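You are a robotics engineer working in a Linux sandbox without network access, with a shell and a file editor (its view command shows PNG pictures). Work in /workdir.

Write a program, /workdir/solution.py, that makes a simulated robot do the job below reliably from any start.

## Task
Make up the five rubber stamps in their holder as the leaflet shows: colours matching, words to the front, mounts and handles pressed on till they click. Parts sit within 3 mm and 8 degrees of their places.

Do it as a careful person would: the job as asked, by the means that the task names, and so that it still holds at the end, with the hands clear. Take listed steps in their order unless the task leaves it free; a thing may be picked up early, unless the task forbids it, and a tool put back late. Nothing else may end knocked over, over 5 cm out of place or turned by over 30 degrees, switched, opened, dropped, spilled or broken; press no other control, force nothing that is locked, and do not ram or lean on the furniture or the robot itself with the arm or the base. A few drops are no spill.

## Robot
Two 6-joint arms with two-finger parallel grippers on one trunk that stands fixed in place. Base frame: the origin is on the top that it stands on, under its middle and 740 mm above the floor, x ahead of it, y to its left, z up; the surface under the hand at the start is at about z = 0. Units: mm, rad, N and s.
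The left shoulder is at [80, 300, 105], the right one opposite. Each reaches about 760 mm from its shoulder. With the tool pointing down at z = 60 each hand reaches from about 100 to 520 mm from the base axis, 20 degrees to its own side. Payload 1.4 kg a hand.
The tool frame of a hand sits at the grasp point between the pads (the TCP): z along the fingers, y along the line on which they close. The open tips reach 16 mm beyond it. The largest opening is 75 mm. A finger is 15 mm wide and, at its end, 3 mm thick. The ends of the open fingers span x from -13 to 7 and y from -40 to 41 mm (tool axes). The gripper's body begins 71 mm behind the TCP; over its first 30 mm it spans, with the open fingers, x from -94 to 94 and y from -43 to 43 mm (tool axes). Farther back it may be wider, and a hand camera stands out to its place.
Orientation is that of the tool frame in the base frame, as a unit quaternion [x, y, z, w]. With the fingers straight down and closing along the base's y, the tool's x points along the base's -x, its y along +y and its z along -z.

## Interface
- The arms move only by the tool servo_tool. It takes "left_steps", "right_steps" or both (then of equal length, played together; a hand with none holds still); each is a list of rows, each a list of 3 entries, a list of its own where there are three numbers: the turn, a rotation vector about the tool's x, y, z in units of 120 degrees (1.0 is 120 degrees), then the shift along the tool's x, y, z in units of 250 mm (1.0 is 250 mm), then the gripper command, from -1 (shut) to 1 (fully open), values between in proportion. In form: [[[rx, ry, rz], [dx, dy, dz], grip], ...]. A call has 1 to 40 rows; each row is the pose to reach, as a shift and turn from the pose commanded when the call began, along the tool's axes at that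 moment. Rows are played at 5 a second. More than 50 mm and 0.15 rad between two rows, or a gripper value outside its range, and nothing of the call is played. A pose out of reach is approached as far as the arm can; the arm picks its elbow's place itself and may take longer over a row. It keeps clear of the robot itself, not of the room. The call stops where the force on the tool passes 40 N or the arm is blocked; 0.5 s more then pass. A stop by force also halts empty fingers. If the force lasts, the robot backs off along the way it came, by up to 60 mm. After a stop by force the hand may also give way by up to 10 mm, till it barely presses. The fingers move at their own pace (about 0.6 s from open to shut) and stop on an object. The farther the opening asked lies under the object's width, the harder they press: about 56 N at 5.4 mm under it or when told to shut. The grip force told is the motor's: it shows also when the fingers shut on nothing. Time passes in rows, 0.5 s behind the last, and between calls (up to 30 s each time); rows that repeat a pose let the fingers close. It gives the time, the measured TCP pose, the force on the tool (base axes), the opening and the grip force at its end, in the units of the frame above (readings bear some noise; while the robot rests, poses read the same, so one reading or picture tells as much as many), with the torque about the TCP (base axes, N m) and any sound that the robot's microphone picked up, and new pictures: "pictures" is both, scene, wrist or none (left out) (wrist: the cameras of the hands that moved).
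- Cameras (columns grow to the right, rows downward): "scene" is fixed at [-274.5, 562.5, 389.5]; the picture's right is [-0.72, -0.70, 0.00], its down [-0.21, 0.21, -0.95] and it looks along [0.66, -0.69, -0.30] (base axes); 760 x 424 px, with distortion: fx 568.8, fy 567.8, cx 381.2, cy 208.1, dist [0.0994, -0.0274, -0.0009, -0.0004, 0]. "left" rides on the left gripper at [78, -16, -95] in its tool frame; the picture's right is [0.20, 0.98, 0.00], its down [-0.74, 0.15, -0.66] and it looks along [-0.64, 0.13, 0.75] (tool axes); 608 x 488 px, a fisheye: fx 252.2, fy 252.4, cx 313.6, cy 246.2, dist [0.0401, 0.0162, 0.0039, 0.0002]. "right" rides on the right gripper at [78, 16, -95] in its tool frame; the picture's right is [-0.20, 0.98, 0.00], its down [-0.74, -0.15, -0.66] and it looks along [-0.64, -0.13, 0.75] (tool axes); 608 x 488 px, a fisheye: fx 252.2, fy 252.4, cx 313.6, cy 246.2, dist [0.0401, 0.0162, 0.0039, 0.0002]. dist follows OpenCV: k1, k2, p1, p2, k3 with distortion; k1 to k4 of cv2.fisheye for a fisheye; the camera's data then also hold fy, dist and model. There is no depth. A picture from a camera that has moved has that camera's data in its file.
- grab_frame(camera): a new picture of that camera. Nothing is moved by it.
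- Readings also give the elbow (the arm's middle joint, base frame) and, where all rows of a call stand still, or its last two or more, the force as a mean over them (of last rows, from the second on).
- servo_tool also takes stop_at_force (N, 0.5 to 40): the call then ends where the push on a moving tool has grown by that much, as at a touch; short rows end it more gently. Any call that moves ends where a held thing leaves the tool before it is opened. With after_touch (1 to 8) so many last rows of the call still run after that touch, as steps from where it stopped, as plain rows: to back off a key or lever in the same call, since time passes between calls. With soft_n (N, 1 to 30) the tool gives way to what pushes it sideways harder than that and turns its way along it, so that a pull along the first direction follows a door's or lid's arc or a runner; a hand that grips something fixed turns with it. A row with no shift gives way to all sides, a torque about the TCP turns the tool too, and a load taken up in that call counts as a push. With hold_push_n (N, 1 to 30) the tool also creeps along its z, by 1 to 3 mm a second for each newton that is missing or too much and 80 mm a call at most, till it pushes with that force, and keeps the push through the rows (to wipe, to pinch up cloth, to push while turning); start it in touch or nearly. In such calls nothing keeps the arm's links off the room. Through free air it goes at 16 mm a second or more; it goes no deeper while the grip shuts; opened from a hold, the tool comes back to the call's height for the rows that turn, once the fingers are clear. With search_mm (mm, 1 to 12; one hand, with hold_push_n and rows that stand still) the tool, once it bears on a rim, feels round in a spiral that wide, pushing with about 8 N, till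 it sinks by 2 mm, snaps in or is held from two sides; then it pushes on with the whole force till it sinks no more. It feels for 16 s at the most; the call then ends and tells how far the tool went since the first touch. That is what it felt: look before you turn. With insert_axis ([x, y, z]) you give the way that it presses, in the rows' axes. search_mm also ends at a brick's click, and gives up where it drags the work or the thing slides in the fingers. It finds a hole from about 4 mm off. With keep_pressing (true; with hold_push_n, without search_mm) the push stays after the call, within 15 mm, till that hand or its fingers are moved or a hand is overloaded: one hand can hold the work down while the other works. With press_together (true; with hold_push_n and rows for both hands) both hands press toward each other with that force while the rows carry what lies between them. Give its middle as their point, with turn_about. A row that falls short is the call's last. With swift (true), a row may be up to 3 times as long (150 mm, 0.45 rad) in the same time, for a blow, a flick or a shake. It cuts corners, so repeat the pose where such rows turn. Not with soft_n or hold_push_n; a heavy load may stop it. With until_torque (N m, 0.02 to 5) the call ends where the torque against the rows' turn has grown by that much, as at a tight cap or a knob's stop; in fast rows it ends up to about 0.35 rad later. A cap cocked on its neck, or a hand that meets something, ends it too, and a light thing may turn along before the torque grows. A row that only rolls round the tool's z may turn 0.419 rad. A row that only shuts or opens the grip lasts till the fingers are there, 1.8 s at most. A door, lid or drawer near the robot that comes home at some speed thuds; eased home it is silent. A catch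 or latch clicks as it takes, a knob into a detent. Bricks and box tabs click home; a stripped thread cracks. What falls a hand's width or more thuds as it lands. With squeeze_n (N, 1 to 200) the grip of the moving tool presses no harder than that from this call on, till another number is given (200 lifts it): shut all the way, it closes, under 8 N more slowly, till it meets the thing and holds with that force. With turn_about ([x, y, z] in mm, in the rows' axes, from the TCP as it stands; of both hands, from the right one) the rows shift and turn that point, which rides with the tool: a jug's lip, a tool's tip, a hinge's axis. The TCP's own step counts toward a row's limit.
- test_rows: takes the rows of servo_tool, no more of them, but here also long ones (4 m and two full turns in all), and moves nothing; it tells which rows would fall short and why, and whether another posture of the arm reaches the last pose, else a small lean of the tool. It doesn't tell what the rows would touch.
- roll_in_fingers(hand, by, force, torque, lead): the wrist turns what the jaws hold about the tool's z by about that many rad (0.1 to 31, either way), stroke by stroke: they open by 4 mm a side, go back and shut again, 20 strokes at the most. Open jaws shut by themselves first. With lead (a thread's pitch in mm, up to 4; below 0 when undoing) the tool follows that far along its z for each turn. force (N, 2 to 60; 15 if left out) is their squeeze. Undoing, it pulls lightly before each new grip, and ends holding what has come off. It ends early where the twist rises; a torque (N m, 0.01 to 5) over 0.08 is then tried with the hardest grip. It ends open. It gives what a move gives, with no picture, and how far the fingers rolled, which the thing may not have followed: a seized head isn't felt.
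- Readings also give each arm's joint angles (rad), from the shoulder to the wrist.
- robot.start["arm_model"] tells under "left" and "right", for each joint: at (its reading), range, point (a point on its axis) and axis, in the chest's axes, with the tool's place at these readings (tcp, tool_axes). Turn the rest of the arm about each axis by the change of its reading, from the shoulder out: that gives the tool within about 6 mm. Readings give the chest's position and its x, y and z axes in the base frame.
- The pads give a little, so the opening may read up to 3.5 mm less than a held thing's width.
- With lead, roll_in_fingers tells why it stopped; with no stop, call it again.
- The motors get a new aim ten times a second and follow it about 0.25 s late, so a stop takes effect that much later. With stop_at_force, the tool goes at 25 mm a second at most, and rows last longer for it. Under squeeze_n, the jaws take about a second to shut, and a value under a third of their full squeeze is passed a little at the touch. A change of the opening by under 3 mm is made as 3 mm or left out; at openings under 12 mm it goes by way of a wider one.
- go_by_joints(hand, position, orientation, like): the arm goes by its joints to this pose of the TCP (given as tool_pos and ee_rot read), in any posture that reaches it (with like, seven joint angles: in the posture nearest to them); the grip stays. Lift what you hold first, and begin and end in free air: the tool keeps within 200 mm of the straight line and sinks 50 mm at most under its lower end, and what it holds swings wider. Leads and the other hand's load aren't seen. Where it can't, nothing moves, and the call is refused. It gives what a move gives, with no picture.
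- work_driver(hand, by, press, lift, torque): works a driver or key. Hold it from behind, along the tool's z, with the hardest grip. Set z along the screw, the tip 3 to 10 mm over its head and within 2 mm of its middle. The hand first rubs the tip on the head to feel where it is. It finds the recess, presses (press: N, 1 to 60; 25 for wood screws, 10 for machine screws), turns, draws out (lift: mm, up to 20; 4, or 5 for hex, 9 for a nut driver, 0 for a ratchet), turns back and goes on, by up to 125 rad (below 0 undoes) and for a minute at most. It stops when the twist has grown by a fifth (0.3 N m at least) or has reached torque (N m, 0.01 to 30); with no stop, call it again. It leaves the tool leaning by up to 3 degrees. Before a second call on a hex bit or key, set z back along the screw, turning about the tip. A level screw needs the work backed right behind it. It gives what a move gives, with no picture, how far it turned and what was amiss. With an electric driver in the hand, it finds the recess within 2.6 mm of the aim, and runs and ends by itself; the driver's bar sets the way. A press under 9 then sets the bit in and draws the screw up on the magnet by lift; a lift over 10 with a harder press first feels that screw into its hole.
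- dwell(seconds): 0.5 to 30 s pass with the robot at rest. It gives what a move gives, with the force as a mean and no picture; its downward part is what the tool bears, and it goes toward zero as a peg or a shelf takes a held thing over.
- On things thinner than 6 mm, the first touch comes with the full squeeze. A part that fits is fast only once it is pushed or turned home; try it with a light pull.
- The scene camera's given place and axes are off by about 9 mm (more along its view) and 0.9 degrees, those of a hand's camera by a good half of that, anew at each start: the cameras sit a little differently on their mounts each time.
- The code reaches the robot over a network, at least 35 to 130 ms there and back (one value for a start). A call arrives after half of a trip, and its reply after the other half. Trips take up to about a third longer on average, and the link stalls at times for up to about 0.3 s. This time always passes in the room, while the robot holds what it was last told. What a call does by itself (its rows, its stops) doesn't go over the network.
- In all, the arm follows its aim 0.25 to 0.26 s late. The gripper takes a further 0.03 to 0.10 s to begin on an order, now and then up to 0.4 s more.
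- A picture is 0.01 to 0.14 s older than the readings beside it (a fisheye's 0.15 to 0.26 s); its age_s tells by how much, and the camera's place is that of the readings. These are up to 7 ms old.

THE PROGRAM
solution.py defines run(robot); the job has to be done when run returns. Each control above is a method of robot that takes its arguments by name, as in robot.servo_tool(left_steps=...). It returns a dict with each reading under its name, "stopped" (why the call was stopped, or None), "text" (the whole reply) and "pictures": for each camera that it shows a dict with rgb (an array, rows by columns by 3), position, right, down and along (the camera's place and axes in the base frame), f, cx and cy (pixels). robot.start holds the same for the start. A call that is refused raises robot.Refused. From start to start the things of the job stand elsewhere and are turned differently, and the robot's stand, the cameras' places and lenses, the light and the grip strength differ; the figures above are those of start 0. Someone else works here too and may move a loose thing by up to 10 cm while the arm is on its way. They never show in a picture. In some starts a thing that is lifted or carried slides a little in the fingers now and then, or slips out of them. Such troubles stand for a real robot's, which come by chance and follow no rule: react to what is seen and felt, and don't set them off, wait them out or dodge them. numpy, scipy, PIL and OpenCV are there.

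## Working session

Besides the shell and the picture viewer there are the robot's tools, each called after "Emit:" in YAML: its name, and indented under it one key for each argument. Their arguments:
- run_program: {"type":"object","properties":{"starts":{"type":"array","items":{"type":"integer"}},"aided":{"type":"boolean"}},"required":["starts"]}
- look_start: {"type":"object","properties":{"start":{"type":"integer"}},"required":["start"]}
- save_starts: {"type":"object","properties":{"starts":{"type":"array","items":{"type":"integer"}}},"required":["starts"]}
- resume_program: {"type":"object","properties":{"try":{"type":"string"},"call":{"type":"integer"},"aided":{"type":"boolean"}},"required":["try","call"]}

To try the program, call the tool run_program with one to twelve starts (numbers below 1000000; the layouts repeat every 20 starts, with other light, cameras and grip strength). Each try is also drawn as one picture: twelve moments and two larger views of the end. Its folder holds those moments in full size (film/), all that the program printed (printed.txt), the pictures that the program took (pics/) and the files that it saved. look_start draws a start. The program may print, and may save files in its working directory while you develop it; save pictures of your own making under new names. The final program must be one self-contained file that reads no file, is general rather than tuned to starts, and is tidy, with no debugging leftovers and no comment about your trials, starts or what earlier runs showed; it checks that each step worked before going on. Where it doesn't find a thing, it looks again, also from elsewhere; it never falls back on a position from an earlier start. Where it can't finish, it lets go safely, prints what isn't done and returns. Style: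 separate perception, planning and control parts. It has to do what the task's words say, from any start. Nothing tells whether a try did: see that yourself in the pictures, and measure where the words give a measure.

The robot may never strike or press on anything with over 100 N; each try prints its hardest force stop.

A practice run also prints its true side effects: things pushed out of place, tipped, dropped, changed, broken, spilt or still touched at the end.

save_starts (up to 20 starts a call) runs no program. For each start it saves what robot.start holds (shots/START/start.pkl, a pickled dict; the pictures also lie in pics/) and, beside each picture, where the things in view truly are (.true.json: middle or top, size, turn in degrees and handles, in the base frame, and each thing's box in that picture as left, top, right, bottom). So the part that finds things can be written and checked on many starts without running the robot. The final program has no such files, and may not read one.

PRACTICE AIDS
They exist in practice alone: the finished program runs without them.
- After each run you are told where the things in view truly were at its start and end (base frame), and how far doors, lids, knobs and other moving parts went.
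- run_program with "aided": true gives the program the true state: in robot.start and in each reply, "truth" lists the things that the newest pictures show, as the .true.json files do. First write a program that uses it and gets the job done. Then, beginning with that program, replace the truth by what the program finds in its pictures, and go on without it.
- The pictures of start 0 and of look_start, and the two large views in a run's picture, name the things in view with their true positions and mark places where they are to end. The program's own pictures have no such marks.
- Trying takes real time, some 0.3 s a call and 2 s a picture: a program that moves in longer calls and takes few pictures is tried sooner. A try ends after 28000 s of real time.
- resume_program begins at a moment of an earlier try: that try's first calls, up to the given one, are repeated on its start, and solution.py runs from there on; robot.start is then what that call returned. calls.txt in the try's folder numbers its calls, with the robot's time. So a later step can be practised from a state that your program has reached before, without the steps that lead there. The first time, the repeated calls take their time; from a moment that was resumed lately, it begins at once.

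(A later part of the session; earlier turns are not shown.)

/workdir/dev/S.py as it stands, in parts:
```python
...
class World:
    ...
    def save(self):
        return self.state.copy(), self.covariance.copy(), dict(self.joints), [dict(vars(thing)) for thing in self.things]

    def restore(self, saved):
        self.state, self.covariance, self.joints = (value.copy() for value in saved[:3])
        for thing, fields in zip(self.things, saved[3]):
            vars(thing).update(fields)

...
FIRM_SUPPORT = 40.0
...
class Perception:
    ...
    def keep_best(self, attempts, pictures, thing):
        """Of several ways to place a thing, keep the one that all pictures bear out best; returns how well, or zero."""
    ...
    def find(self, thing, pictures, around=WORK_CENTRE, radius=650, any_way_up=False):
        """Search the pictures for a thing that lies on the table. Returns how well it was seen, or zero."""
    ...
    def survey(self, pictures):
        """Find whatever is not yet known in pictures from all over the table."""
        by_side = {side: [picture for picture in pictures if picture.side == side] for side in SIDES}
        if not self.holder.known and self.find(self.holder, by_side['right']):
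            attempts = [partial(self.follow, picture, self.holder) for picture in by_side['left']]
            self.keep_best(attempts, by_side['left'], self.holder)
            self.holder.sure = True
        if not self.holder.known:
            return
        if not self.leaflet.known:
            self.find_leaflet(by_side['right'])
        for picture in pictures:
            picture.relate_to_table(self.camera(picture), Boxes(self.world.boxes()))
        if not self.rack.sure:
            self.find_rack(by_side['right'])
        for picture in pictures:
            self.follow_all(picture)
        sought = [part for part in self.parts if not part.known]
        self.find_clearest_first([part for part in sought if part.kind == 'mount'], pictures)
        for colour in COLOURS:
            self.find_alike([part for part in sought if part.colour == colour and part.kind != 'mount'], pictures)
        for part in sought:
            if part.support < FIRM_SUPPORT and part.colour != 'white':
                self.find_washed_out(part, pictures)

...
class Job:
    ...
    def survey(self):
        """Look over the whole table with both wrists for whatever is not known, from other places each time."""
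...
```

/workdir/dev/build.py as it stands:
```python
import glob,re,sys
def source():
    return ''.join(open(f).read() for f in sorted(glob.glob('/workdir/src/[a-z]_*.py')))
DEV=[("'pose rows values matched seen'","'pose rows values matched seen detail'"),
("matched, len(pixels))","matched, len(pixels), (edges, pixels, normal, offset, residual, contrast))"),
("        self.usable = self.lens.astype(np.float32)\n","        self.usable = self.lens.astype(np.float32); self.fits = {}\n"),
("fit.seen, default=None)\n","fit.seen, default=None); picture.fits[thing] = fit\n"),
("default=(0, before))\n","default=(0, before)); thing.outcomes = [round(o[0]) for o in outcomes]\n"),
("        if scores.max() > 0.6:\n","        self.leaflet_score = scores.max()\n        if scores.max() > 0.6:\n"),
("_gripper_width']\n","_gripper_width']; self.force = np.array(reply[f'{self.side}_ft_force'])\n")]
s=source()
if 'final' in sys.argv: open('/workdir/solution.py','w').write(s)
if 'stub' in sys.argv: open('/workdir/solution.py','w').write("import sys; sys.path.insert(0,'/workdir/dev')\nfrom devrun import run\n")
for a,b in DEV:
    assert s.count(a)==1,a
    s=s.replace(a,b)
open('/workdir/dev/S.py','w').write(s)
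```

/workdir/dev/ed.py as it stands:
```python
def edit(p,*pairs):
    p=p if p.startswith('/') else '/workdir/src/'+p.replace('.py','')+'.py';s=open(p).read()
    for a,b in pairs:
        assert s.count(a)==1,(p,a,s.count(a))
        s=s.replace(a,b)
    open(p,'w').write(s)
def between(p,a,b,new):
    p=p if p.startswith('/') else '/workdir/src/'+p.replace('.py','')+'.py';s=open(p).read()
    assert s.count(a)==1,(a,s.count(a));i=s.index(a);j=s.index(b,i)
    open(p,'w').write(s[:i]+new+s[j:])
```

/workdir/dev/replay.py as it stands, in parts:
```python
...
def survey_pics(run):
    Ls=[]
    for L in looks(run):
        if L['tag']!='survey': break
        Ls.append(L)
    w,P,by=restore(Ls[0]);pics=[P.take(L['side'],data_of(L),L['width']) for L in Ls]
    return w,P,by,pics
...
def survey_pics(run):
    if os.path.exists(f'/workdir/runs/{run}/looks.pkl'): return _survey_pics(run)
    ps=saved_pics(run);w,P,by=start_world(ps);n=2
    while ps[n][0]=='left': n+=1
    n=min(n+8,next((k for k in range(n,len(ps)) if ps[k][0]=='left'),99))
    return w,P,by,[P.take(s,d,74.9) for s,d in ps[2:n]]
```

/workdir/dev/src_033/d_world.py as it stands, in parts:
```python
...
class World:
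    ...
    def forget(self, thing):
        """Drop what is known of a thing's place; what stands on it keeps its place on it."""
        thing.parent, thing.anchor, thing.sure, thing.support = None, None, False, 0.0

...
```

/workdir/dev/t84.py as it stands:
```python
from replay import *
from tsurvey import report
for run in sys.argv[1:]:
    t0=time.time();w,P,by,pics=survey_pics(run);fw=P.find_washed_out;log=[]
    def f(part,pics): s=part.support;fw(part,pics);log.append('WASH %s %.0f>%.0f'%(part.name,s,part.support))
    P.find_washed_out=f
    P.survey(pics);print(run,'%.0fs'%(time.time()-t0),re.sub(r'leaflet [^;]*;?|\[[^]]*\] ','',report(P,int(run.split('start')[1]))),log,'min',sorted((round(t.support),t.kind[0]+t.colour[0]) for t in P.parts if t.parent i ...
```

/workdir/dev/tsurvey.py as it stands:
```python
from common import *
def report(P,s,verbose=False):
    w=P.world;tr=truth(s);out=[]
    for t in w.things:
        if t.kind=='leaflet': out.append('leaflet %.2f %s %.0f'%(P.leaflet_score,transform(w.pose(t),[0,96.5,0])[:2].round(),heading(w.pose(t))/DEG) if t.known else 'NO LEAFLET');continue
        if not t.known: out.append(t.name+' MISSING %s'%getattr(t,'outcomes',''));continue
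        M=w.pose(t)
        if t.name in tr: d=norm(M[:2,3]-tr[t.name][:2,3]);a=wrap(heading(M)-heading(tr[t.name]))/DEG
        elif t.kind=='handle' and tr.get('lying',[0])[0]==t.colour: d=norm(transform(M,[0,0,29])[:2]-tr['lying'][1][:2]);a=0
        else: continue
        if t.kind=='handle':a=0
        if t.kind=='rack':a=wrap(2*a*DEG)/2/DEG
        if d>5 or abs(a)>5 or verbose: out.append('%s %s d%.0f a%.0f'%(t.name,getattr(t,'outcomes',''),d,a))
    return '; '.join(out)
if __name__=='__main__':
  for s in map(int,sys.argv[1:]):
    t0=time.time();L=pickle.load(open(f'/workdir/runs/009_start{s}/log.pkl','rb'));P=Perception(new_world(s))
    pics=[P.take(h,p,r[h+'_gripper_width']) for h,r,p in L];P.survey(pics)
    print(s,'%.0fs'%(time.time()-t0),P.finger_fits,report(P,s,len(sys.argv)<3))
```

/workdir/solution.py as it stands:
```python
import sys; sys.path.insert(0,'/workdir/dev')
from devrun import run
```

```bash
cd /workdir; python - <<'E'
import sys; sys.path.insert(0,'dev')
from ed import *
edit('f_perception',("""        if not self.holder.known and self.find(self.holder, by_side['right']):
            attempts = [partial(self.follow, picture, self.holder) for picture in by_side['left']]
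            self.keep_best(attempts, by_side['left'], self.holder)
            self.holder.sure = True
        if not self.holder.known:
            return
""","""        if not self.holder.known:
            if self.find(self.holder, by_side['right']) < 2 * FIRM_SUPPORT:
                return self.world.forget(self.holder)
            attempts = [partial(self.follow, picture, self.holder) for picture in by_side['left']]
            self.keep_best(attempts, by_side['left'], self.holder)
            self.holder.sure = True
"""))
E
cat src/d_world.py | sed -n 1,219p; python dev/build.py
```

```text
# ======================================================================================
# Perception: the filter over arms, cameras and things
# ======================================================================================

ON_TABLE = spread((30, 30, 0.1), (0.1, 0.1, 15))
MODEL_ERROR = spread(0.15, 0.1)


class Frame(namedtuple('Frame', 'pose jacobian')):
    """A pose, and how it moves along its own axes with each number of the filter's state."""

    def then(self, step):
        return Frame(self.pose @ step, adjoint(inv(step)) @ self.jacobian)

    def seen_from(self, other):
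        pose = inv(other.pose) @ self.pose
        return Frame(pose, self.jacobian - adjoint(inv(pose)) @ other.jacobian)


class Thing:
    """A thing in the room. Its parent is None for the table, the side of a hand, or another thing.

    `paint` is the colour that it is expected to show, `support` how well it was seen when it was found.
    """

    def __init__(self, kind, colour, shape):
        self.kind, self.colour, self.shape = kind, colour, shape
        self.paint, self.support = colour, 0.0
        self.name = f'{colour} {kind}' if colour else kind
        self.parent, self.anchor = None, None
        self.sure = self.tumbled = False
        self.refuted = ()

    @property
    def known(self):
        return self.anchor is not None and (not isinstance(self.parent, Thing) or self.parent.known)


class World:
    """Extended Kalman filter over the errors of the arms and cameras and the poses of the things."""

    ARM_ERRORS = {
        'base': spread((25, 15, 8), 0.15),
        'joints': np.diag(np.array([0.6, 0.6, 0.7, 3.2, 2.0, 2.2]) * DEG) ** 2,
        'sag': np.diag(np.array([0, 0.04, 0.06, 0.3, 0.3, 0.3]) * DEG) ** 2,
        'play': np.diag(np.array([0.14, 0.08, 0.08, 0.12, 0.12, 0.12]) * DEG) ** 2,
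        'tool': spread((0.5, 0.5, 1.5), 0.1),
        'camera': spread((3, 3, 6), 0.4),
    }
    TOOL_OFFSET = shift(z=-3.0)

    def __init__(self, things, start_joints):
        self.things = things
        keys = [(side, name) for side in SIDES for name in self.ARM_ERRORS] + things
        self.block = {key: slice(6 * i, 6 * i + 6) for i, key in enumerate(keys)}
        self.state = np.zeros(6 * len(keys))
        self.covariance = np.zeros((len(self.state),) * 2)
        self.joints = {}
        self.barred = {side: [] for side in SIDES}
        for side in SIDES:
            for name, covariance in self.ARM_ERRORS.items():
                self.loosen((side, name), covariance)
            # However the hand is truly turned, its fingertips are near to where they are read.
            self.set_joints(side, start_joints[side])
            self.correct(lambda: self.frame(side), self.pose(side), np.eye(3, 6) / 2.0, np.zeros(3))

    def error(self, key):
        return self.state[self.block[key]]

    def loosen(self, key, covariance):
        self.covariance[self.block[key], self.block[key]] += covariance

    def set_joints(self, side, joints):
        """Take new readings. The farther an arm has moved, the less is known of its play."""
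        travel = np.abs(joints - self.joints.get(side, joints)).max()
        kept, block = np.exp(-travel / 0.06), self.block[side, 'play']
        self.state[block] *= kept
        self.covariance[block] *= kept
        self.covariance[:, block] *= kept
        self.loosen((side, 'play'), self.ARM_ERRORS['play'] * (1 - kept ** 2))
        self.loosen((side, 'joints'), self.ARM_ERRORS['play'] * 0.05 * min(travel, 1))
        self.joints[side] = joints

    # ---- frames ----

    def varied(self, frame, key):
        frame = frame.then(from_twist(self.error(key)))
        frame.jacobian[:, self.block[key]] += np.eye(6)
        return frame

    def true_joints(self, side, joints):
        return (joints + self.error((side, 'joints')) + self.error((side, 'play'))
                + self.error((side, 'sag')) * gravity_torques(side, joints))

    def base_error(self, side):
        return shift(*ARM_BASE[side]) @ from_twist(self.error((side, 'base'))) @ shift(*-ARM_BASE[side])

    def frame(self, of):
        """The frame of the table (None), of a hand (its side) or of a thing."""
        if of is None:
            return Frame(np.eye(4), np.zeros((6, len(self.state))))
        if of not in SIDES:
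            return self.varied(self.frame(of.parent).then(of.anchor), of)
        errors = [self.error((of, name)) for name in self.ARM_ERRORS]
        return self.hand_frame(of, np.concatenate([self.joints[of], *errors]).tobytes())

    @lru_cache(maxsize=64)
    def hand_frame(self, side, _cache_key):
        frame = self.varied(self.frame(None).then(shift(*ARM_BASE[side])), (side, 'base'))
        angles, torques = self.true_joints(side, self.joints[side]) - JOINT_ZEROS, gravity_torques(side, self.joints[side])
        for i, (link, axis) in enumerate(zip(LINKS, JOINT_AXES)):
            frame = frame.then(shift(*link) @ turn(axis, angles[i]))
            for name, gain in (('joints', 1), ('play', 1), ('sag', torques[i])):
                frame.jacobian[3:, self.block[side, name].start + i] += axis * gain
        return self.varied(frame.then(FLANGE_TO_TOOL @ self.TOOL_OFFSET), (side, 'tool'))

    def camera_frame(self, side):
        return self.varied(self.frame(side).then(camera_mount(side)), (side, 'camera'))

    def pose(self, of):
        return self.pose(of.parent) @ self.local_pose(of) if isinstance(of, Thing) else self.frame(of).pose

    def local_pose(self, thing):
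        """The pose of a thing in its parent's frame."""
        return thing.anchor @ from_twist(self.error(thing))

    def local_pose_in(self, thing, other):
        return inv(self.pose(other)) @ self.pose(thing)

    def middle(self, thing):
        return transform(self.pose(thing), centre_of(thing.shape))

    def with_riders(self, thing):
        """A thing and all that stands on it."""
        on_it = [other for other in self.things if other.known and other.parent is thing]
        return [thing] + [rider for other in on_it for rider in self.with_riders(other)]

    def free_holes(self):
        """The poses in the rack at which no handle is known to stand."""
        rack = self.things[1]
        taken = np.array([handle.anchor[0, 3] for handle in self.with_riders(rack)[1:]])
        return [hole for hole in RACK_HOLES if rack.known and (np.abs(taken - hole[0, 3]) > 1).all()]

    def mount(self, side):
        return camera_mount(side) @ from_twist(self.error((side, 'camera')))

    def uncertainty(self, frame):
        return frame.jacobian @ self.covariance @ frame.jacobian.T

    def true_frames(self, side, joints):
        """Where the links and the tool truly are at these readings."""
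        frames = [self.base_error(side) @ frame for frame in link_frames(side, self.true_joints(side, joints))]
        return frames[:-1] + [frames[-1] @ self.TOOL_OFFSET @ from_twist(self.error((side, 'tool')))]

    def joints_for(self, side, pose):
        """The readings at which the tool truly has this pose."""
        tool = self.TOOL_OFFSET @ from_twist(self.error((side, 'tool')))
        true = inverse(side, inv(self.base_error(side)) @ pose @ inv(tool))
        return true - (self.true_joints(side, true) - true)

    def boxes(self, leave_out=()):
        poses = {thing: self.pose(thing) for thing in self.things if thing.known and thing not in leave_out}
        return [(pose @ box, half) for thing, pose in poses.items() for box, half in thing.shape.boxes]

    # ---- changes ----

    def save(self):
        return self.state.copy(), self.covariance.copy(), dict(self.joints), [dict(vars(thing)) for thing in self.things]

    def restore(self, saved):
        self.state, self.covariance, self.joints = (value.copy() for value in saved[:3])
        for thing, fields in zip(self.things, saved[3]):
            vars(thing).update(fields)

    def put(self, thing, parent, pose, covariance):
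        """Start afresh on a thing; pose and covariance are in the parent's axes."""
        block = self.block[thing]
        thing.parent, thing.anchor = parent, pose
        self.state[block] = self.covariance[block] = self.covariance[:, block] = 0
        self.loosen(thing, in_own_axes(pose, covariance))

    def forget(self, thing):
        """Drop what is known of a thing's place; what stands on it keeps its place on it."""
        thing.parent, thing.anchor, thing.sure, thing.support = None, None, False, 0.0

    def hand_over(self, thing, parent):
        """Leave a thing where it is, but let it ride with another parent from now on."""
        relative, block = self.frame(thing).seen_from(self.frame(parent)), self.block[thing]
        thing.parent, thing.anchor = parent, relative.pose
        self.state[block] = 0
        self.covariance[block] = relative.jacobian @ self.covariance
        self.covariance[:, block] = self.covariance @ relative.jacobian.T

    def unsettle(self, thing, covariance):
        """Allow that a thing has moved by so much along its parent's axes."""
        self.loosen(thing, in_own_axes(self.local_pose(thing), covariance))

    def correct(self, predict, pose, rows, values, limit=np.inf):
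        """Take in that `rows` times the twist from `pose` to the frame `predict()` equals `values`.

        Nothing changes if that is more surprising than `limit`; returns whether it was taken in.
        """
        before = self.state.copy()
        noise = np.eye(len(rows)) + rows @ MODEL_ERROR @ rows.T
        for _ in range(3):
            frame = predict()
            jacobian = rows @ frame.jacobian
            innovation = values - rows @ to_twist(inv(pose) @ frame.pose) + jacobian @ (self.state - before)
            weight = inv(jacobian @ self.covariance @ jacobian.T + noise)
            gain = self.covariance @ jacobian.T @ weight
            self.state = before + gain @ innovation
        if innovation @ weight @ innovation > limit:
            self.state = before
            return False
        self.covariance -= gain @ (jacobian @ self.covariance)
        self.covariance = (self.covariance + self.covariance.T) / 2
        return True
```

```bash
cd /workdir; python - <<'E'
import sys; sys.path.insert(0,'dev')
from ed import *
edit('f_perception',("""        if not self.holder.known:
            if self.find(self.holder, by_side['right']) < 2 * FIRM_SUPPORT:
                return self.world.forget(self.holder)
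""","""        if not self.holder.known:
            before = self.world.save()
            if self.find(self.holder, by_side['right']) < 2 * FIRM_SUPPORT:
                self.world.restore(before)
                return
"""))
E
python dev/build.py stub; cd dev; export OMP_NUM_THREADS=1; timeout 570 python t84.py 034_start132 034_start135 034_start134 030_start106 029_start73
```

```text
034_start132 119s  blue mount d6 a1; red mount d10 a0; white mount d8 a2 [] min [(79, 'db'), (130, 'dg')]
034_start135 107s  white mount d5 a4 [] min [(13, 'dw'), (96, 'dr')]
034_start134 122s holder d13 a-0; rack d14 a-0;  red die d8 a-1; green die d11 a-5; white die d11 a0; blue mount d14 a-1; red mount d16 a1; green mount d15 a0; yellow mount d14 a-0; white mount d15 a1; blue handle  d14 a0; red handle d14 a0; green handle  d15 a0; yellow handle  d14 a0; white handle  d13 a0 [] min [(49, 'dg'), (93, 'mb')]
030_start106 102s  blue die d10 a0; red mount d6 a2; green mount d6 a0; yellow mount d6 a-0 [] min [(51, 'db'), (71, 'mb')]
029_start73 118s  white die MISSING [-15, -21, -12, -2]; red mount d5 a-0 [] min [(0, 'dw'), (71, 'dy')]
```

```bash
cd /workdir/dev; export OMP_NUM_THREADS=1; cat > t89.py <<'E'
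from replay import *
from tsurvey import report
for run in sys.argv[1:]:
    t0=time.time();w,P,by,pics=survey_pics(run)
    P.off_table=lambda *a,**k:0.0
    P.survey(pics);print(run,'%.0fs'%(time.time()-t0),re.sub(r'leaflet [^;]*;?|\[[^]]*\] ','',report(P,int(run.split('start')[1]))),'min',sorted((round(t.support),t.kind[0]+t.colour[0]) for t in P.parts if t.parent is None)[:2],flush=True)
E
timeout 570 python t89.py 029_start73; grep -n "" ../runs/029_start73/printed.txt | head -20; cat replay.py
```

```text
029_start73 102s  white die MISSING [-3, -22, -21, -18] min [(0, 'dw'), (69, 'dy')]
1:white die: the white die is not to be found
2:All five stamps are made up.
3:real 1154 calls 996 looks 186
from common import *
def looks(run):
    f=open(f'/workdir/runs/{run}/looks.pkl','rb')
    while True:
        try: yield pickle.load(f)
        except EOFError: return
def get(run,ids):
    ids=set(ids);out={}
    for L in looks(run):
        if L['i'] in ids: out[L['i']]=L
        if len(out)==len(ids): break
    return out
def data_of(L):
    d=dict(L['data']);d['rgb']=cv2.imdecode(d['rgb'],1);return d
def restore(L,w=None):
    if w is None: w=World(make_things(),L['joints'])
    by={t.name:t for t in w.things}
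    w.state=L['state'].copy();w.covariance=L['cov'].astype(float);w.joints=dict(L['joints'])
    for t,d in zip(w.things,L['things']):
        t.parent=by.get(d['parent'],d['parent']);t.anchor=d['anchor'];t.sure=d['sure'];t.tumbled=d['tumbled']
    P=Perception(w);P.finger_fits=dict(L['ff']);return w,P,by
def take(L,w=None):
    w,P,by=restore(L,w);return w,P,by,P.take(L['side'],data_of(L),L['width'])
def survey_pics(run):
    Ls=[]
    for L in looks(run):
        if L['tag']!='survey': break
        Ls.append(L)
    w,P,by=restore(Ls[0]);pics=[P.take(L['side'],data_of(L),L['width']) for L in Ls]
    return w,P,by,pics
def saved_pics(run):
    """pictures of a try of the self-contained program, in order"""
    out=[]
    for f in sorted(glob.glob(f'/workdir/runs/{run}/pics/*.json'),key=lambda f:(int(os.path.basename(f).split('_')[0]),f)):
        side=f.split('_')[-1][:-5]
        if side not in SIDES: continue
        d=json.load(open(f));d['rgb']=cv2.imread(f[:-4]+'png')[...,::-1].copy();out.append((side,d))
    return out
def start_world(ps):
    j={}
    for side,d in ps[:2]: j[side]=inverse(side,Picture(d).read_pose@inv(camera_mount(side)))
    w=World(make_things(),j);P=Perception(w)
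    for side,d in ps[:2]: P.take(side,d,74.9)
    return w,P,{t.name:t for t in w.things}
_survey_pics=survey_pics
def survey_pics(run):
    if os.path.exists(f'/workdir/runs/{run}/looks.pkl'): return _survey_pics(run)
    ps=saved_pics(run);w,P,by=start_world(ps);n=2
    while ps[n][0]=='left': n+=1
    n=min(n+8,next((k for k in range(n,len(ps)) if ps[k][0]=='left'),99))
    return w,P,by,[P.take(s,d,74.9) for s,d in ps[2:n]]
```

Emit:
run_program:
  starts: [132,135,123,125,127,137,138,139]

```text
start 132: the program ran to its end; ended at 1268 s after 788 calls; force stops 0; side effects: none; picture: runs/035_start132/film.png
truly, at the start (base frame, mm): stamp holder middle [281.0, -100.0, 10.0], turned -45.0 degrees; blue stamp die middle [-78.0, 144.0, 8.0], turned -12.0 degrees; red stamp die middle [154.0, 111.0, 8.0], turned -117.0 degrees; green stamp die middle [38.0, 94.0, 8.0], turned 41.0 degrees; yellow stamp die middle [87.0, -105.0, 8.0], turned -54.0 degrees; white stamp die middle [100.0, 148.0, 8.0], turned -103.0 degrees; received stamp mount middle [552.0, -301.0, 9.0], turned 50.0 degrees; blue stamp handle middle [412.0, -43.0, 35.0], turned -40.0 degrees; urgent stamp mount middle [652.0, -286.0, 9.0], turned -14.0 degrees; red stamp handle middle [269.0, 75.0, 35.0], turned -40.0 degrees; copy stamp mount middle [325.0, -305.0, 9.0], turned -14.0 degrees; green stamp handle middle [460.0, -83.0, 35.0], turned -40.0 degrees; paid stamp mount middle [480.0, -217.0, 9.0], turned -37.0 degrees; yellow stamp handle middle [317.0, 36.0, 35.0], turned -40.0 degrees; void stamp mount middle [546.0, -387.0, 9.0], turned -22.0 degrees; white stamp handle middle [365.0, -4.0, 35.0], turned -40.0 degrees
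truly, at the end (base frame, mm): stamp holder middle [281.0, -100.0, 10.0], turned -45.0 degrees; blue stamp die middle [191.0, -9.0, 24.0], turned -45.0 degrees; red stamp die middle [244.0, -62.0, 24.0], turned -45.0 degrees; green stamp die middle [292.0, -110.0, 24.0], turned -45.0 degrees; yellow stamp die middle [337.0, -155.0, 24.0], turned -45.0 degrees; white stamp die middle [378.0, -196.0, 24.0], turned -45.0 degrees; received stamp mount middle [191.0, -9.0, 35.0], turned -45.0 degrees; blue stamp handle middle [191.0, -9.0, 63.0], turned -16.0 degrees; urgent stamp mount middle [244.0, -62.0, 35.0], turned -46.0 degrees; red stamp handle middle [244.0, -62.0, 63.0], turned -61.0 degrees; copy stamp mount middle [292.0, -110.0, 35.0], turned -45.0 degrees; green stamp handle middle [292.0, -110.0, 63.0], turned 105.0 degrees; paid stamp mount middle [337.0, -155.0, 35.0], turned -45.0 degrees; yellow stamp handle middle [337.0, -155.0, 63.0], turned -30.0 degrees; void stamp mount middle [378.0, -196.0, 35.0], turned -45.0 degrees; white stamp handle middle [378.0, -196.0, 63.0], turned -15.0 degrees
All five stamps are made up.
real 1145 calls 788 looks 124

start 135: the program ran to its end; ended at 1397 s after 869 calls; force stops 0; side effects: none; picture: runs/035_start135/film.png
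truly, at the start (base frame, mm): stamp holder middle [330.0, -201.0, 10.0], turned -41.0 degrees; blue stamp die middle [192.0, 194.0, 8.0], turned 19.0 degrees; red stamp die middle [479.0, -92.0, 8.0], turned -41.0 degrees; green stamp die middle [101.0, 19.0, 8.0], turned 28.0 degrees; yellow stamp die middle [205.0, -240.0, 8.0], turned 148.0 degrees; white stamp die middle [129.0, 241.0, 8.0], turned -115.0 degrees; received stamp mount middle [621.0, -168.0, 9.0], turned -19.0 degrees; blue stamp handle middle [418.0, -123.0, 35.0], turned -41.0 degrees; urgent stamp mount middle [690.0, -279.0, 9.0], turned -60.0 degrees; red stamp handle middle [279.0, 0.0, 35.0], turned -41.0 degrees; copy stamp mount middle [473.0, -380.0, 9.0], turned 180.0 degrees; green stamp handle middle [465.0, -164.0, 35.0], turned -41.0 degrees; paid stamp mount middle [590.0, -299.0, 9.0], turned 86.0 degrees; yellow stamp handle middle [325.0, -41.0, 35.0], turned -41.0 degrees; void stamp mount middle [530.0, -437.0, 9.0], turned -78.0 degrees; white stamp handle middle [372.0, -82.0, 35.0], turned -41.0 degrees
truly, at the end (base frame, mm): stamp holder middle [330.0, -201.0, 10.0], turned -41.0 degrees; blue stamp die middle [236.0, -117.0, 24.0], turned -41.0 degrees; red stamp die middle [292.0, -166.0, 24.0], turned -41.0 degrees; green stamp die middle [343.0, -211.0, 24.0], turned -41.0 degrees; yellow stamp die middle [390.0, -254.0, 24.0], turned -41.0 degrees; white stamp die middle [435.0, -292.0, 24.0], turned -41.0 degrees; received stamp mount middle [236.0, -117.0, 35.0], turned -42.0 degrees; blue stamp handle middle [236.0, -117.0, 63.0], turned -57.0 degrees; urgent stamp mount middle [292.0, -166.0, 35.0], turned -42.0 degrees; red stamp handle middle [292.0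, -166.0, 63.0], turned -27.0 degrees; copy stamp mount middle [343.0, -211.0, 35.0], turned -42.0 degrees; green stamp handle middle [343.0, -211.0, 63.0], turned 93.0 degrees; paid stamp mount middle [390.0, -254.0, 35.0], turned -42.0 degrees; yellow stamp handle middle [390.0, -254.0, 63.0], turned -117.0 degrees; void stamp mount middle [435.0, -292.0, 35.0], turned -42.0 degrees; white stamp handle middle [435.0, -292.0, 63.0], turned -87.0 degrees
white die: the fingers did not close on it as they should
All five stamps are made up.
real 1220 calls 869 looks 134

start 123: the program ran to its end; ended at 1052 s after 668 calls; force stops 0; side effects: none; picture: runs/035_start123/film.png
truly, at the start (base frame, mm): stamp holder middle [235.0, -164.0, 10.0], turned -77.0 degrees; blue stamp die middle [507.0, 81.0, 8.0], turned 173.0 degrees; red stamp die middle [232.0, 251.0, 8.0], turned -5.0 degrees; green stamp die middle [378.0, 234.0, 8.0], turned -113.0 degrees; yellow stamp die middle [337.0, 90.0, 8.0], turned 121.0 degrees; white stamp die middle [426.0, -8.0, 8.0], turned -52.0 degrees; received stamp mount middle [413.0, -449.0, 9.0], turned -127.0 degrees; blue stamp handle middle [402.0, -287.0, 35.0], turned -87.0 degrees; urgent stamp mount middle [340.0, -574.0, 9.0], turned -169.0 degrees; red stamp handle middle [392.0, -101.0, 35.0], turned -87.0 degrees; copy stamp mount middle [180.0, -437.0, 9.0], turned 156.0 degrees; green stamp handle middle [406.0, -349.0, 35.0], turned -87.0 degrees; paid stamp mount middle [255.0, -471.0, 9.0], turned -105.0 degrees; yellow stamp handle middle [395.0, -163.0, 35.0], turned -87.0 degrees; void stamp mount middle [320.0, -475.0, 9.0], turned -63.0 degrees; white stamp handle middle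 [399.0, -225.0, 35.0], turned -87.0 degrees
truly, at the end (base frame, mm): stamp holder middle [235.0, -164.0, 10.0], turned -77.0 degrees; blue stamp die middle [206.0, -40.0, 24.0], turned -77.0 degrees; red stamp die middle [223.0, -113.0, 24.0], turned -77.0 degrees; green stamp die middle [238.0, -180.0, 24.0], turned -77.0 degrees; yellow stamp die middle [253.0, -242.0, 24.0], turned -77.0 degrees; white stamp die middle [266.0, -299.0, 24.0], turned -77.0 degrees; received stamp mount middle [206.0, -40.0, 35.0], turned -77.0 degrees; blue stamp handle middle [206.0, -40.0, 63.0], turned -32.0 degrees; urgent stamp mount middle [223.0, -113.0, 35.0], turned -77.0 degrees; red stamp handle middle [223.0, -113.0, 63.0], turned 132.0 degrees; copy stamp mount middle [238.0, -180.0, 35.0], turned -77.0 degrees; green stamp handle middle [238.0, -180.0, 63.0], turned 28.0 degrees; paid stamp mount middle [253.0, -242.0, 35.0], turned -77.0 degrees; yellow stamp handle middle [253.0, -242.0, 63.0], turned -107.0 degrees; void stamp mount middle [266.0, -299.0, 35.0], turned -77.0 degrees; white stamp handle middle [266.0, -299.0, 63.0], turned -166.0 degrees
All five stamps are made up.
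real 962 calls 668 looks 114

start 125: the program ran to its end; ended at 1369 s after 857 calls; force stops 0; side effects: none; picture: runs/035_start125/film.png
truly, at the start (base frame, mm): stamp holder middle [299.0, -179.0, 10.0], turned -84.0 degrees; blue stamp die middle [467.0, 45.0, 8.0], turned -153.0 degrees; red stamp die middle [554.0, 227.0, 8.0], turned -15.0 degrees; green stamp die middle [535.0, 152.0, 8.0], turned 116.0 degrees; yellow stamp die middle [449.0, 313.0, 8.0], turned 131.0 degrees; white stamp die middle [178.0, 32.0, 8.0], turned 162.0 degrees; received stamp mount middle [401.0, -462.0, 9.0], turned -105.0 degrees; blue stamp handle middle [438.0, -228.0, 35.0], turned -89.0 degrees; urgent stamp mount middle [479.0, -462.0, 9.0], turned -103.0 degrees; red stamp handle middle [435.0, -42.0, 35.0], turned -89.0 degrees; copy stamp mount middle [178.0, -376.0, 9.0], turned -170.0 degrees; green stamp handle middle [440.0, -290.0, 35.0], turned -89.0 degrees; paid stamp mount middle [434.0, -372.0, 9.0], turned -74.0 degrees; yellow stamp handle middle [436.0, -104.0, 35.0], turned -89.0 degrees; void stamp mount middle [313.0, -515.0, 9.0], turned -69.0 degrees; white stamp handle middle [437.0, -166.0, 35.0], turned -89.0 degrees
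truly, at the end (base frame, mm): stamp holder middle [299.0, -179.0, 10.0], turned -84.0 degrees; blue stamp die middle [287.0, -54.0, 24.0], turned -84.0 degrees; red stamp die middle [294.0, -128.0, 24.0], turned -84.0 degrees; green stamp die middle [301.0, -196.0, 24.0], turned -84.0 degrees; yellow stamp die middle [306.0, -259.0, 24.0], turned -84.0 degrees; white stamp die middle [312.0, -317.0, 24.0], turned -84.0 degrees; received stamp mount middle [287.0, -54.0, 35.0], turned -84.0 degrees; blue stamp handle middle [287.0, -54.0, 63.0], turned -39.0 degrees; urgent stamp mount middle [294.0, -128.0, 35.0], turned -84.0 degrees; red stamp handle middle [294.0, -128.0, 63.0], turned 126.0 degrees; copy stamp mount middle [301.0, -196.0, 35.0], turned -84.0 degrees; green stamp handle middle [301.0, -196.0, 63.0], turned 126.0 degrees; paid stamp mount middle [306.0, -259.0, 35.0], turned -84.0 degrees; yellow stamp handle middle [306.0, -259.0, 63.0], turned -84.0 degrees; void stamp mount middle [312.0, -317.0, 35.0], turned -84.0 degrees; white stamp handle middle [312.0, -317.0, 63.0], turned -54.0 degrees
All five stamps are made up.
real 1232 calls 857 looks 150

start 127: the program ran to its end; ended at 1255 s after 779 calls; force stops 0; side effects: none; picture: runs/035_start127/film.png
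truly, at the start (base frame, mm): stamp holder middle [286.0, -249.0, 10.0], turned -95.0 degrees; blue stamp die middle [185.0, -91.0, 8.0], turned 41.0 degrees; red stamp die middle [404.0, 32.0, 8.0], turned -14.0 degrees; green stamp die middle [516.0, 142.0, 8.0], turned -132.0 degrees; yellow stamp die middle [497.0, 4.0, 8.0], turned -93.0 degrees; white stamp die middle [325.0, 221.0, 8.0], turned 72.0 degrees; received stamp mount middle [422.0, -554.0, 9.0], turned -82.0 degrees; blue stamp handle middle [451.0, -260.0, 35.0], turned -83.0 degrees; urgent stamp mount middle [297.0, -663.0, 9.0], turned -124.0 degrees; red stamp handle middle [428.0, -75.0, 35.0], turned -83.0 degrees; copy stamp mount middle [337.0, -478.0, 9.0], turned -87.0 degrees; green stamp handle middle [402.0, -404.0, 11.0], turned -9.0 degrees; paid stamp mount middle [464.0, -462.0, 9.0], turned -95.0 degrees; yellow stamp handle middle [436.0, -137.0, 35.0], turned -83.0 degrees; void stamp mount middle [204.0, -527.0, 9.0], turned -51.0 degrees; white stamp handle middle [444.0, -198.0, 35.0], turned -83.0 degrees
truly, at the end (base frame, mm): stamp holder middle [286.0, -249.0, 10.0], turned -95.0 degrees; blue stamp die middle [298.0, -122.0, 24.0], turned -95.0 degrees; red stamp die middle [291.0, -196.0, 24.0], turned -95.0 degrees; green stamp die middle [285.0, -264.0, 24.0], turned -95.0 degrees; yellow stamp die middle [280.0, -328.0, 24.0], turned -95.0 degrees; white stamp die middle [275.0, -386.0, 24.0], turned -95.0 degrees; received stamp mount middle [298.0, -122.0, 35.0], turned -95.0 degrees; blue stamp handle middle [298.0, -122.0, 63.0], turned 25.0 degrees; urgent stamp mount middle [291.0, -196.0, 35.0], turned -95.0 degrees; red stamp handle middle [291.0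, -196.0, 63.0], turned -95.0 degrees; copy stamp mount middle [285.0, -264.0, 35.0], turned -95.0 degrees; green stamp handle middle [285.0, -264.0, 63.0], turned -134.0 degrees; paid stamp mount middle [280.0, -328.0, 35.0], turned -95.0 degrees; yellow stamp handle middle [280.0, -328.0, 63.0], turned -95.0 degrees; void stamp mount middle [275.0, -386.0, 35.0], turned -95.0 degrees; white stamp handle middle [275.0, -386.0, 63.0], turned -124.0 degrees
All five stamps are made up.
real 1111 calls 779 looks 123

start 137: the program ran to its end; ended at 1256 s after 778 calls; force stops 0; side effects: none; picture: runs/035_start137/film.png
truly, at the start (base frame, mm): stamp holder middle [325.0, -244.0, 10.0], turned -86.0 degrees; blue stamp die middle [214.0, -140.0, 8.0], turned 86.0 degrees; red stamp die middle [226.0, 34.0, 8.0], turned -172.0 degrees; green stamp die middle [536.0, 36.0, 8.0], turned 64.0 degrees; yellow stamp die middle [328.0, 158.0, 8.0], turned 163.0 degrees; white stamp die middle [483.0, -102.0, 8.0], turned 90.0 degrees; received stamp mount middle [459.0, -494.0, 9.0], turned 158.0 degrees; blue stamp handle middle [414.0, -331.0, 35.0], turned -92.0 degrees; urgent stamp mount middle [539.0, -491.0, 9.0], turned 35.0 degrees; red stamp handle middle [447.0, 10.0, 11.0], turned 23.0 degrees; copy stamp mount middle [242.0, -496.0, 9.0], turned -35.0 degrees; green stamp handle middle [412.0, -393.0, 35.0], turned -92.0 degrees; paid stamp mount middle [329.0, -532.0, 9.0], turned -99.0 degrees; yellow stamp handle middle [418.0, -207.0, 35.0], turned -92.0 degrees; void stamp mount middle [369.0, -620.0, 9.0], turned -122.0 degrees; white stamp handle middle [416.0, -269.0, 35.0], turned -92.0 degrees
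truly, at the end (base frame, mm): stamp holder middle [325.0, -244.0, 10.0], turned -86.0 degrees; blue stamp die middle [318.0, -117.0, 24.0], turned -86.0 degrees; red stamp die middle [323.0, -192.0, 24.0], turned -86.0 degrees; green stamp die middle [326.0, -260.0, 24.0], turned -87.0 degrees; yellow stamp die middle [330.0, -324.0, 24.0], turned -87.0 degrees; white stamp die middle [335.0, -382.0, 24.0], turned -86.0 degrees; received stamp mount middle [318.0, -117.0, 35.0], turned -86.0 degrees; blue stamp handle middle [318.0, -117.0, 63.0], turned -71.0 degrees; urgent stamp mount middle [323.0, -192.0, 35.0], turned -86.0 degrees; red stamp handle middle [323.0, -192.0, 63.0], turned 146.0 degrees; copy stamp mount middle [326.0, -260.0, 35.0], turned -87.0 degrees; green stamp handle middle [326.0, -260.0, 63.0], turned 124.0 degrees; paid stamp mount middle [330.0, -324.0, 35.0], turned -87.0 degrees; yellow stamp handle middle [330.0, -324.0, 63.0], turned 64.0 degrees; void stamp mount middle [335.0, -382.0, 35.0], turned -86.0 degrees; white stamp handle middle [335.0, -382.0, 63.0], turned -26.0 degrees
All five stamps are made up.
real 1163 calls 778 looks 125

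start 138: the program ran to its end; ended at 1181 s after 729 calls; force stops 0; side effects: none; picture: runs/035_start138/film.png
truly, at the start (base frame, mm): stamp holder middle [323.0, -234.0, 10.0], turned -44.0 degrees; blue stamp die middle [165.0, -23.0, 8.0], turned -12.0 degrees; red stamp die middle [191.0, 114.0, 8.0], turned -122.0 degrees; green stamp die middle [371.0, -32.0, 8.0], turned 150.0 degrees; yellow stamp die middle [1.0, 141.0, 8.0], turned -173.0 degrees; white stamp die middle [92.0, 122.0, 8.0], turned -124.0 degrees; received stamp mount middle [557.0, -277.0, 9.0], turned -73.0 degrees; blue stamp handle middle [415.0, -176.0, 35.0], turned -41.0 degrees; urgent stamp mount middle [591.0, -368.0, 9.0], turned -42.0 degrees; red stamp handle middle [274.0, -54.0, 35.0], turned -41.0 degrees; copy stamp mount middle [471.0, -415.0, 9.0], turned -33.0 degrees; green stamp handle middle [462.0, -216.0, 35.0], turned -41.0 degrees; paid stamp mount middle [513.0, -340.0, 9.0], turned 124.0 degrees; yellow stamp handle middle [321.0, -95.0, 35.0], turned -41.0 degrees; void stamp mount middle [424.0, -483.0, 9.0], turned -26.0 degrees; white stamp handle middle [368.0, -135.0, 35.0], turned -41.0 degrees
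truly, at the end (base frame, mm): stamp holder middle [323.0, -234.0, 10.0], turned -44.0 degrees; blue stamp die middle [231.0, -147.0, 24.0], turned -44.0 degrees; red stamp die middle [285.0, -198.0, 24.0], turned -44.0 degrees; green stamp die middle [334.0, -246.0, 24.0], turned -44.0 degrees; yellow stamp die middle [380.0, -289.0, 24.0], turned -44.0 degrees; white stamp die middle [422.0, -330.0, 24.0], turned -44.0 degrees; urgent stamp mount middle [285.0, -198.0, 35.0], turned -43.0 degrees; red stamp handle middle [285.0, -198.0, 63.0], turned -164.0 degrees; copy stamp mount middle [334.0, -246.0, 35.0], turned -44.0 degrees; green stamp handle middle [334.0, -246.0, 63.0], turned -44.0 degrees; paid stamp mount middle [380.0, -289.0, 35.0], turned -44.0 degrees; yellow stamp handle middle [380.0, -289.0, 63.0], turned 166.0 degrees; void stamp mount middle [422.0, -330.0, 35.0], turned -44.0 degrees; white stamp handle middle [422.0, -330.0, 63.0], turned 151.0 degrees; handle block middle [368.0, -135.0, 8.0], turned -41.0 degrees
All five stamps are made up.
real 1066 calls 729 looks 119

start 139: the program ran to its end; ended at 1310 s after 812 calls; force stops 0; side effects: none; picture: runs/035_start139/film.png
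truly, at the start (base frame, mm): stamp holder middle [211.0, -170.0, 10.0], turned 141.0 degrees; blue stamp die middle [158.0, 143.0, 8.0], turned 14.0 degrees; red stamp die middle [339.0, 3.0, 8.0], turned -56.0 degrees; green stamp die middle [428.0, -60.0, 8.0], turned -130.0 degrees; yellow stamp die middle [240.0, 166.0, 8.0], turned 30.0 degrees; white stamp die middle [88.0, 72.0, 8.0], turned -90.0 degrees; received stamp mount middle [608.0, -154.0, 9.0], turned -153.0 degrees; blue stamp handle middle [359.0, -115.0, 35.0], turned -40.0 degrees; urgent stamp mount middle [601.0, -314.0, 9.0], turned -27.0 degrees; red stamp handle middle [216.0, 4.0, 35.0], turned -40.0 degrees; copy stamp mount middle [366.0, -343.0, 9.0], turned 86.0 degrees; green stamp handle middle [523.0, -118.0, 11.0], turned 24.0 degrees; paid stamp mount middle [507.0, -240.0, 9.0], turned -33.0 degrees; yellow stamp handle middle [264.0, -36.0, 35.0], turned -40.0 degrees; void stamp mount middle [513.0, -355.0, 9.0], turned 179.0 degrees; white stamp handle middle [311.0, -75.0, 35.0], turned -40.0 degrees
truly, at the end (base frame, mm): stamp holder middle [211.0, -170.0, 10.0], turned 141.0 degrees; blue stamp die middle [310.0, -249.0, 24.0], turned 141.0 degrees; green stamp die middle [199.0, -159.0, 24.0], turned 141.0 degrees; yellow stamp die middle [149.0, -119.0, 24.0], turned 141.0 degrees; white stamp die middle [105.0, -83.0, 24.0], turned 141.0 degrees; received stamp mount middle [310.0, -249.0, 35.0], turned 141.0 degrees; blue stamp handle middle [310.0, -249.0, 63.0], turned -70.0 degrees; urgent stamp mount middle [253.0, -202.0, 35.0], turned 141.0 degrees; red stamp handle middle [253.0, -202.0, 63.0], turned -84.0 degrees; green stamp handle middle [199.0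, -159.0, 63.0], turned -95.0 degrees; paid stamp mount middle [149.0, -119.0, 35.0], turned 141.0 degrees; yellow stamp handle middle [149.0, -119.0, 63.0], turned -54.0 degrees; white stamp handle middle [105.0, -83.0, 63.0], turned -54.0 degrees; leaflet middle [503.0, 107.0, 133.0], turned -45.0 degrees; handle block middle [311.0, -76.0, 8.0], turned -40.0 degrees
All five stamps are made up.
real 1235 calls 812 looks 129
```

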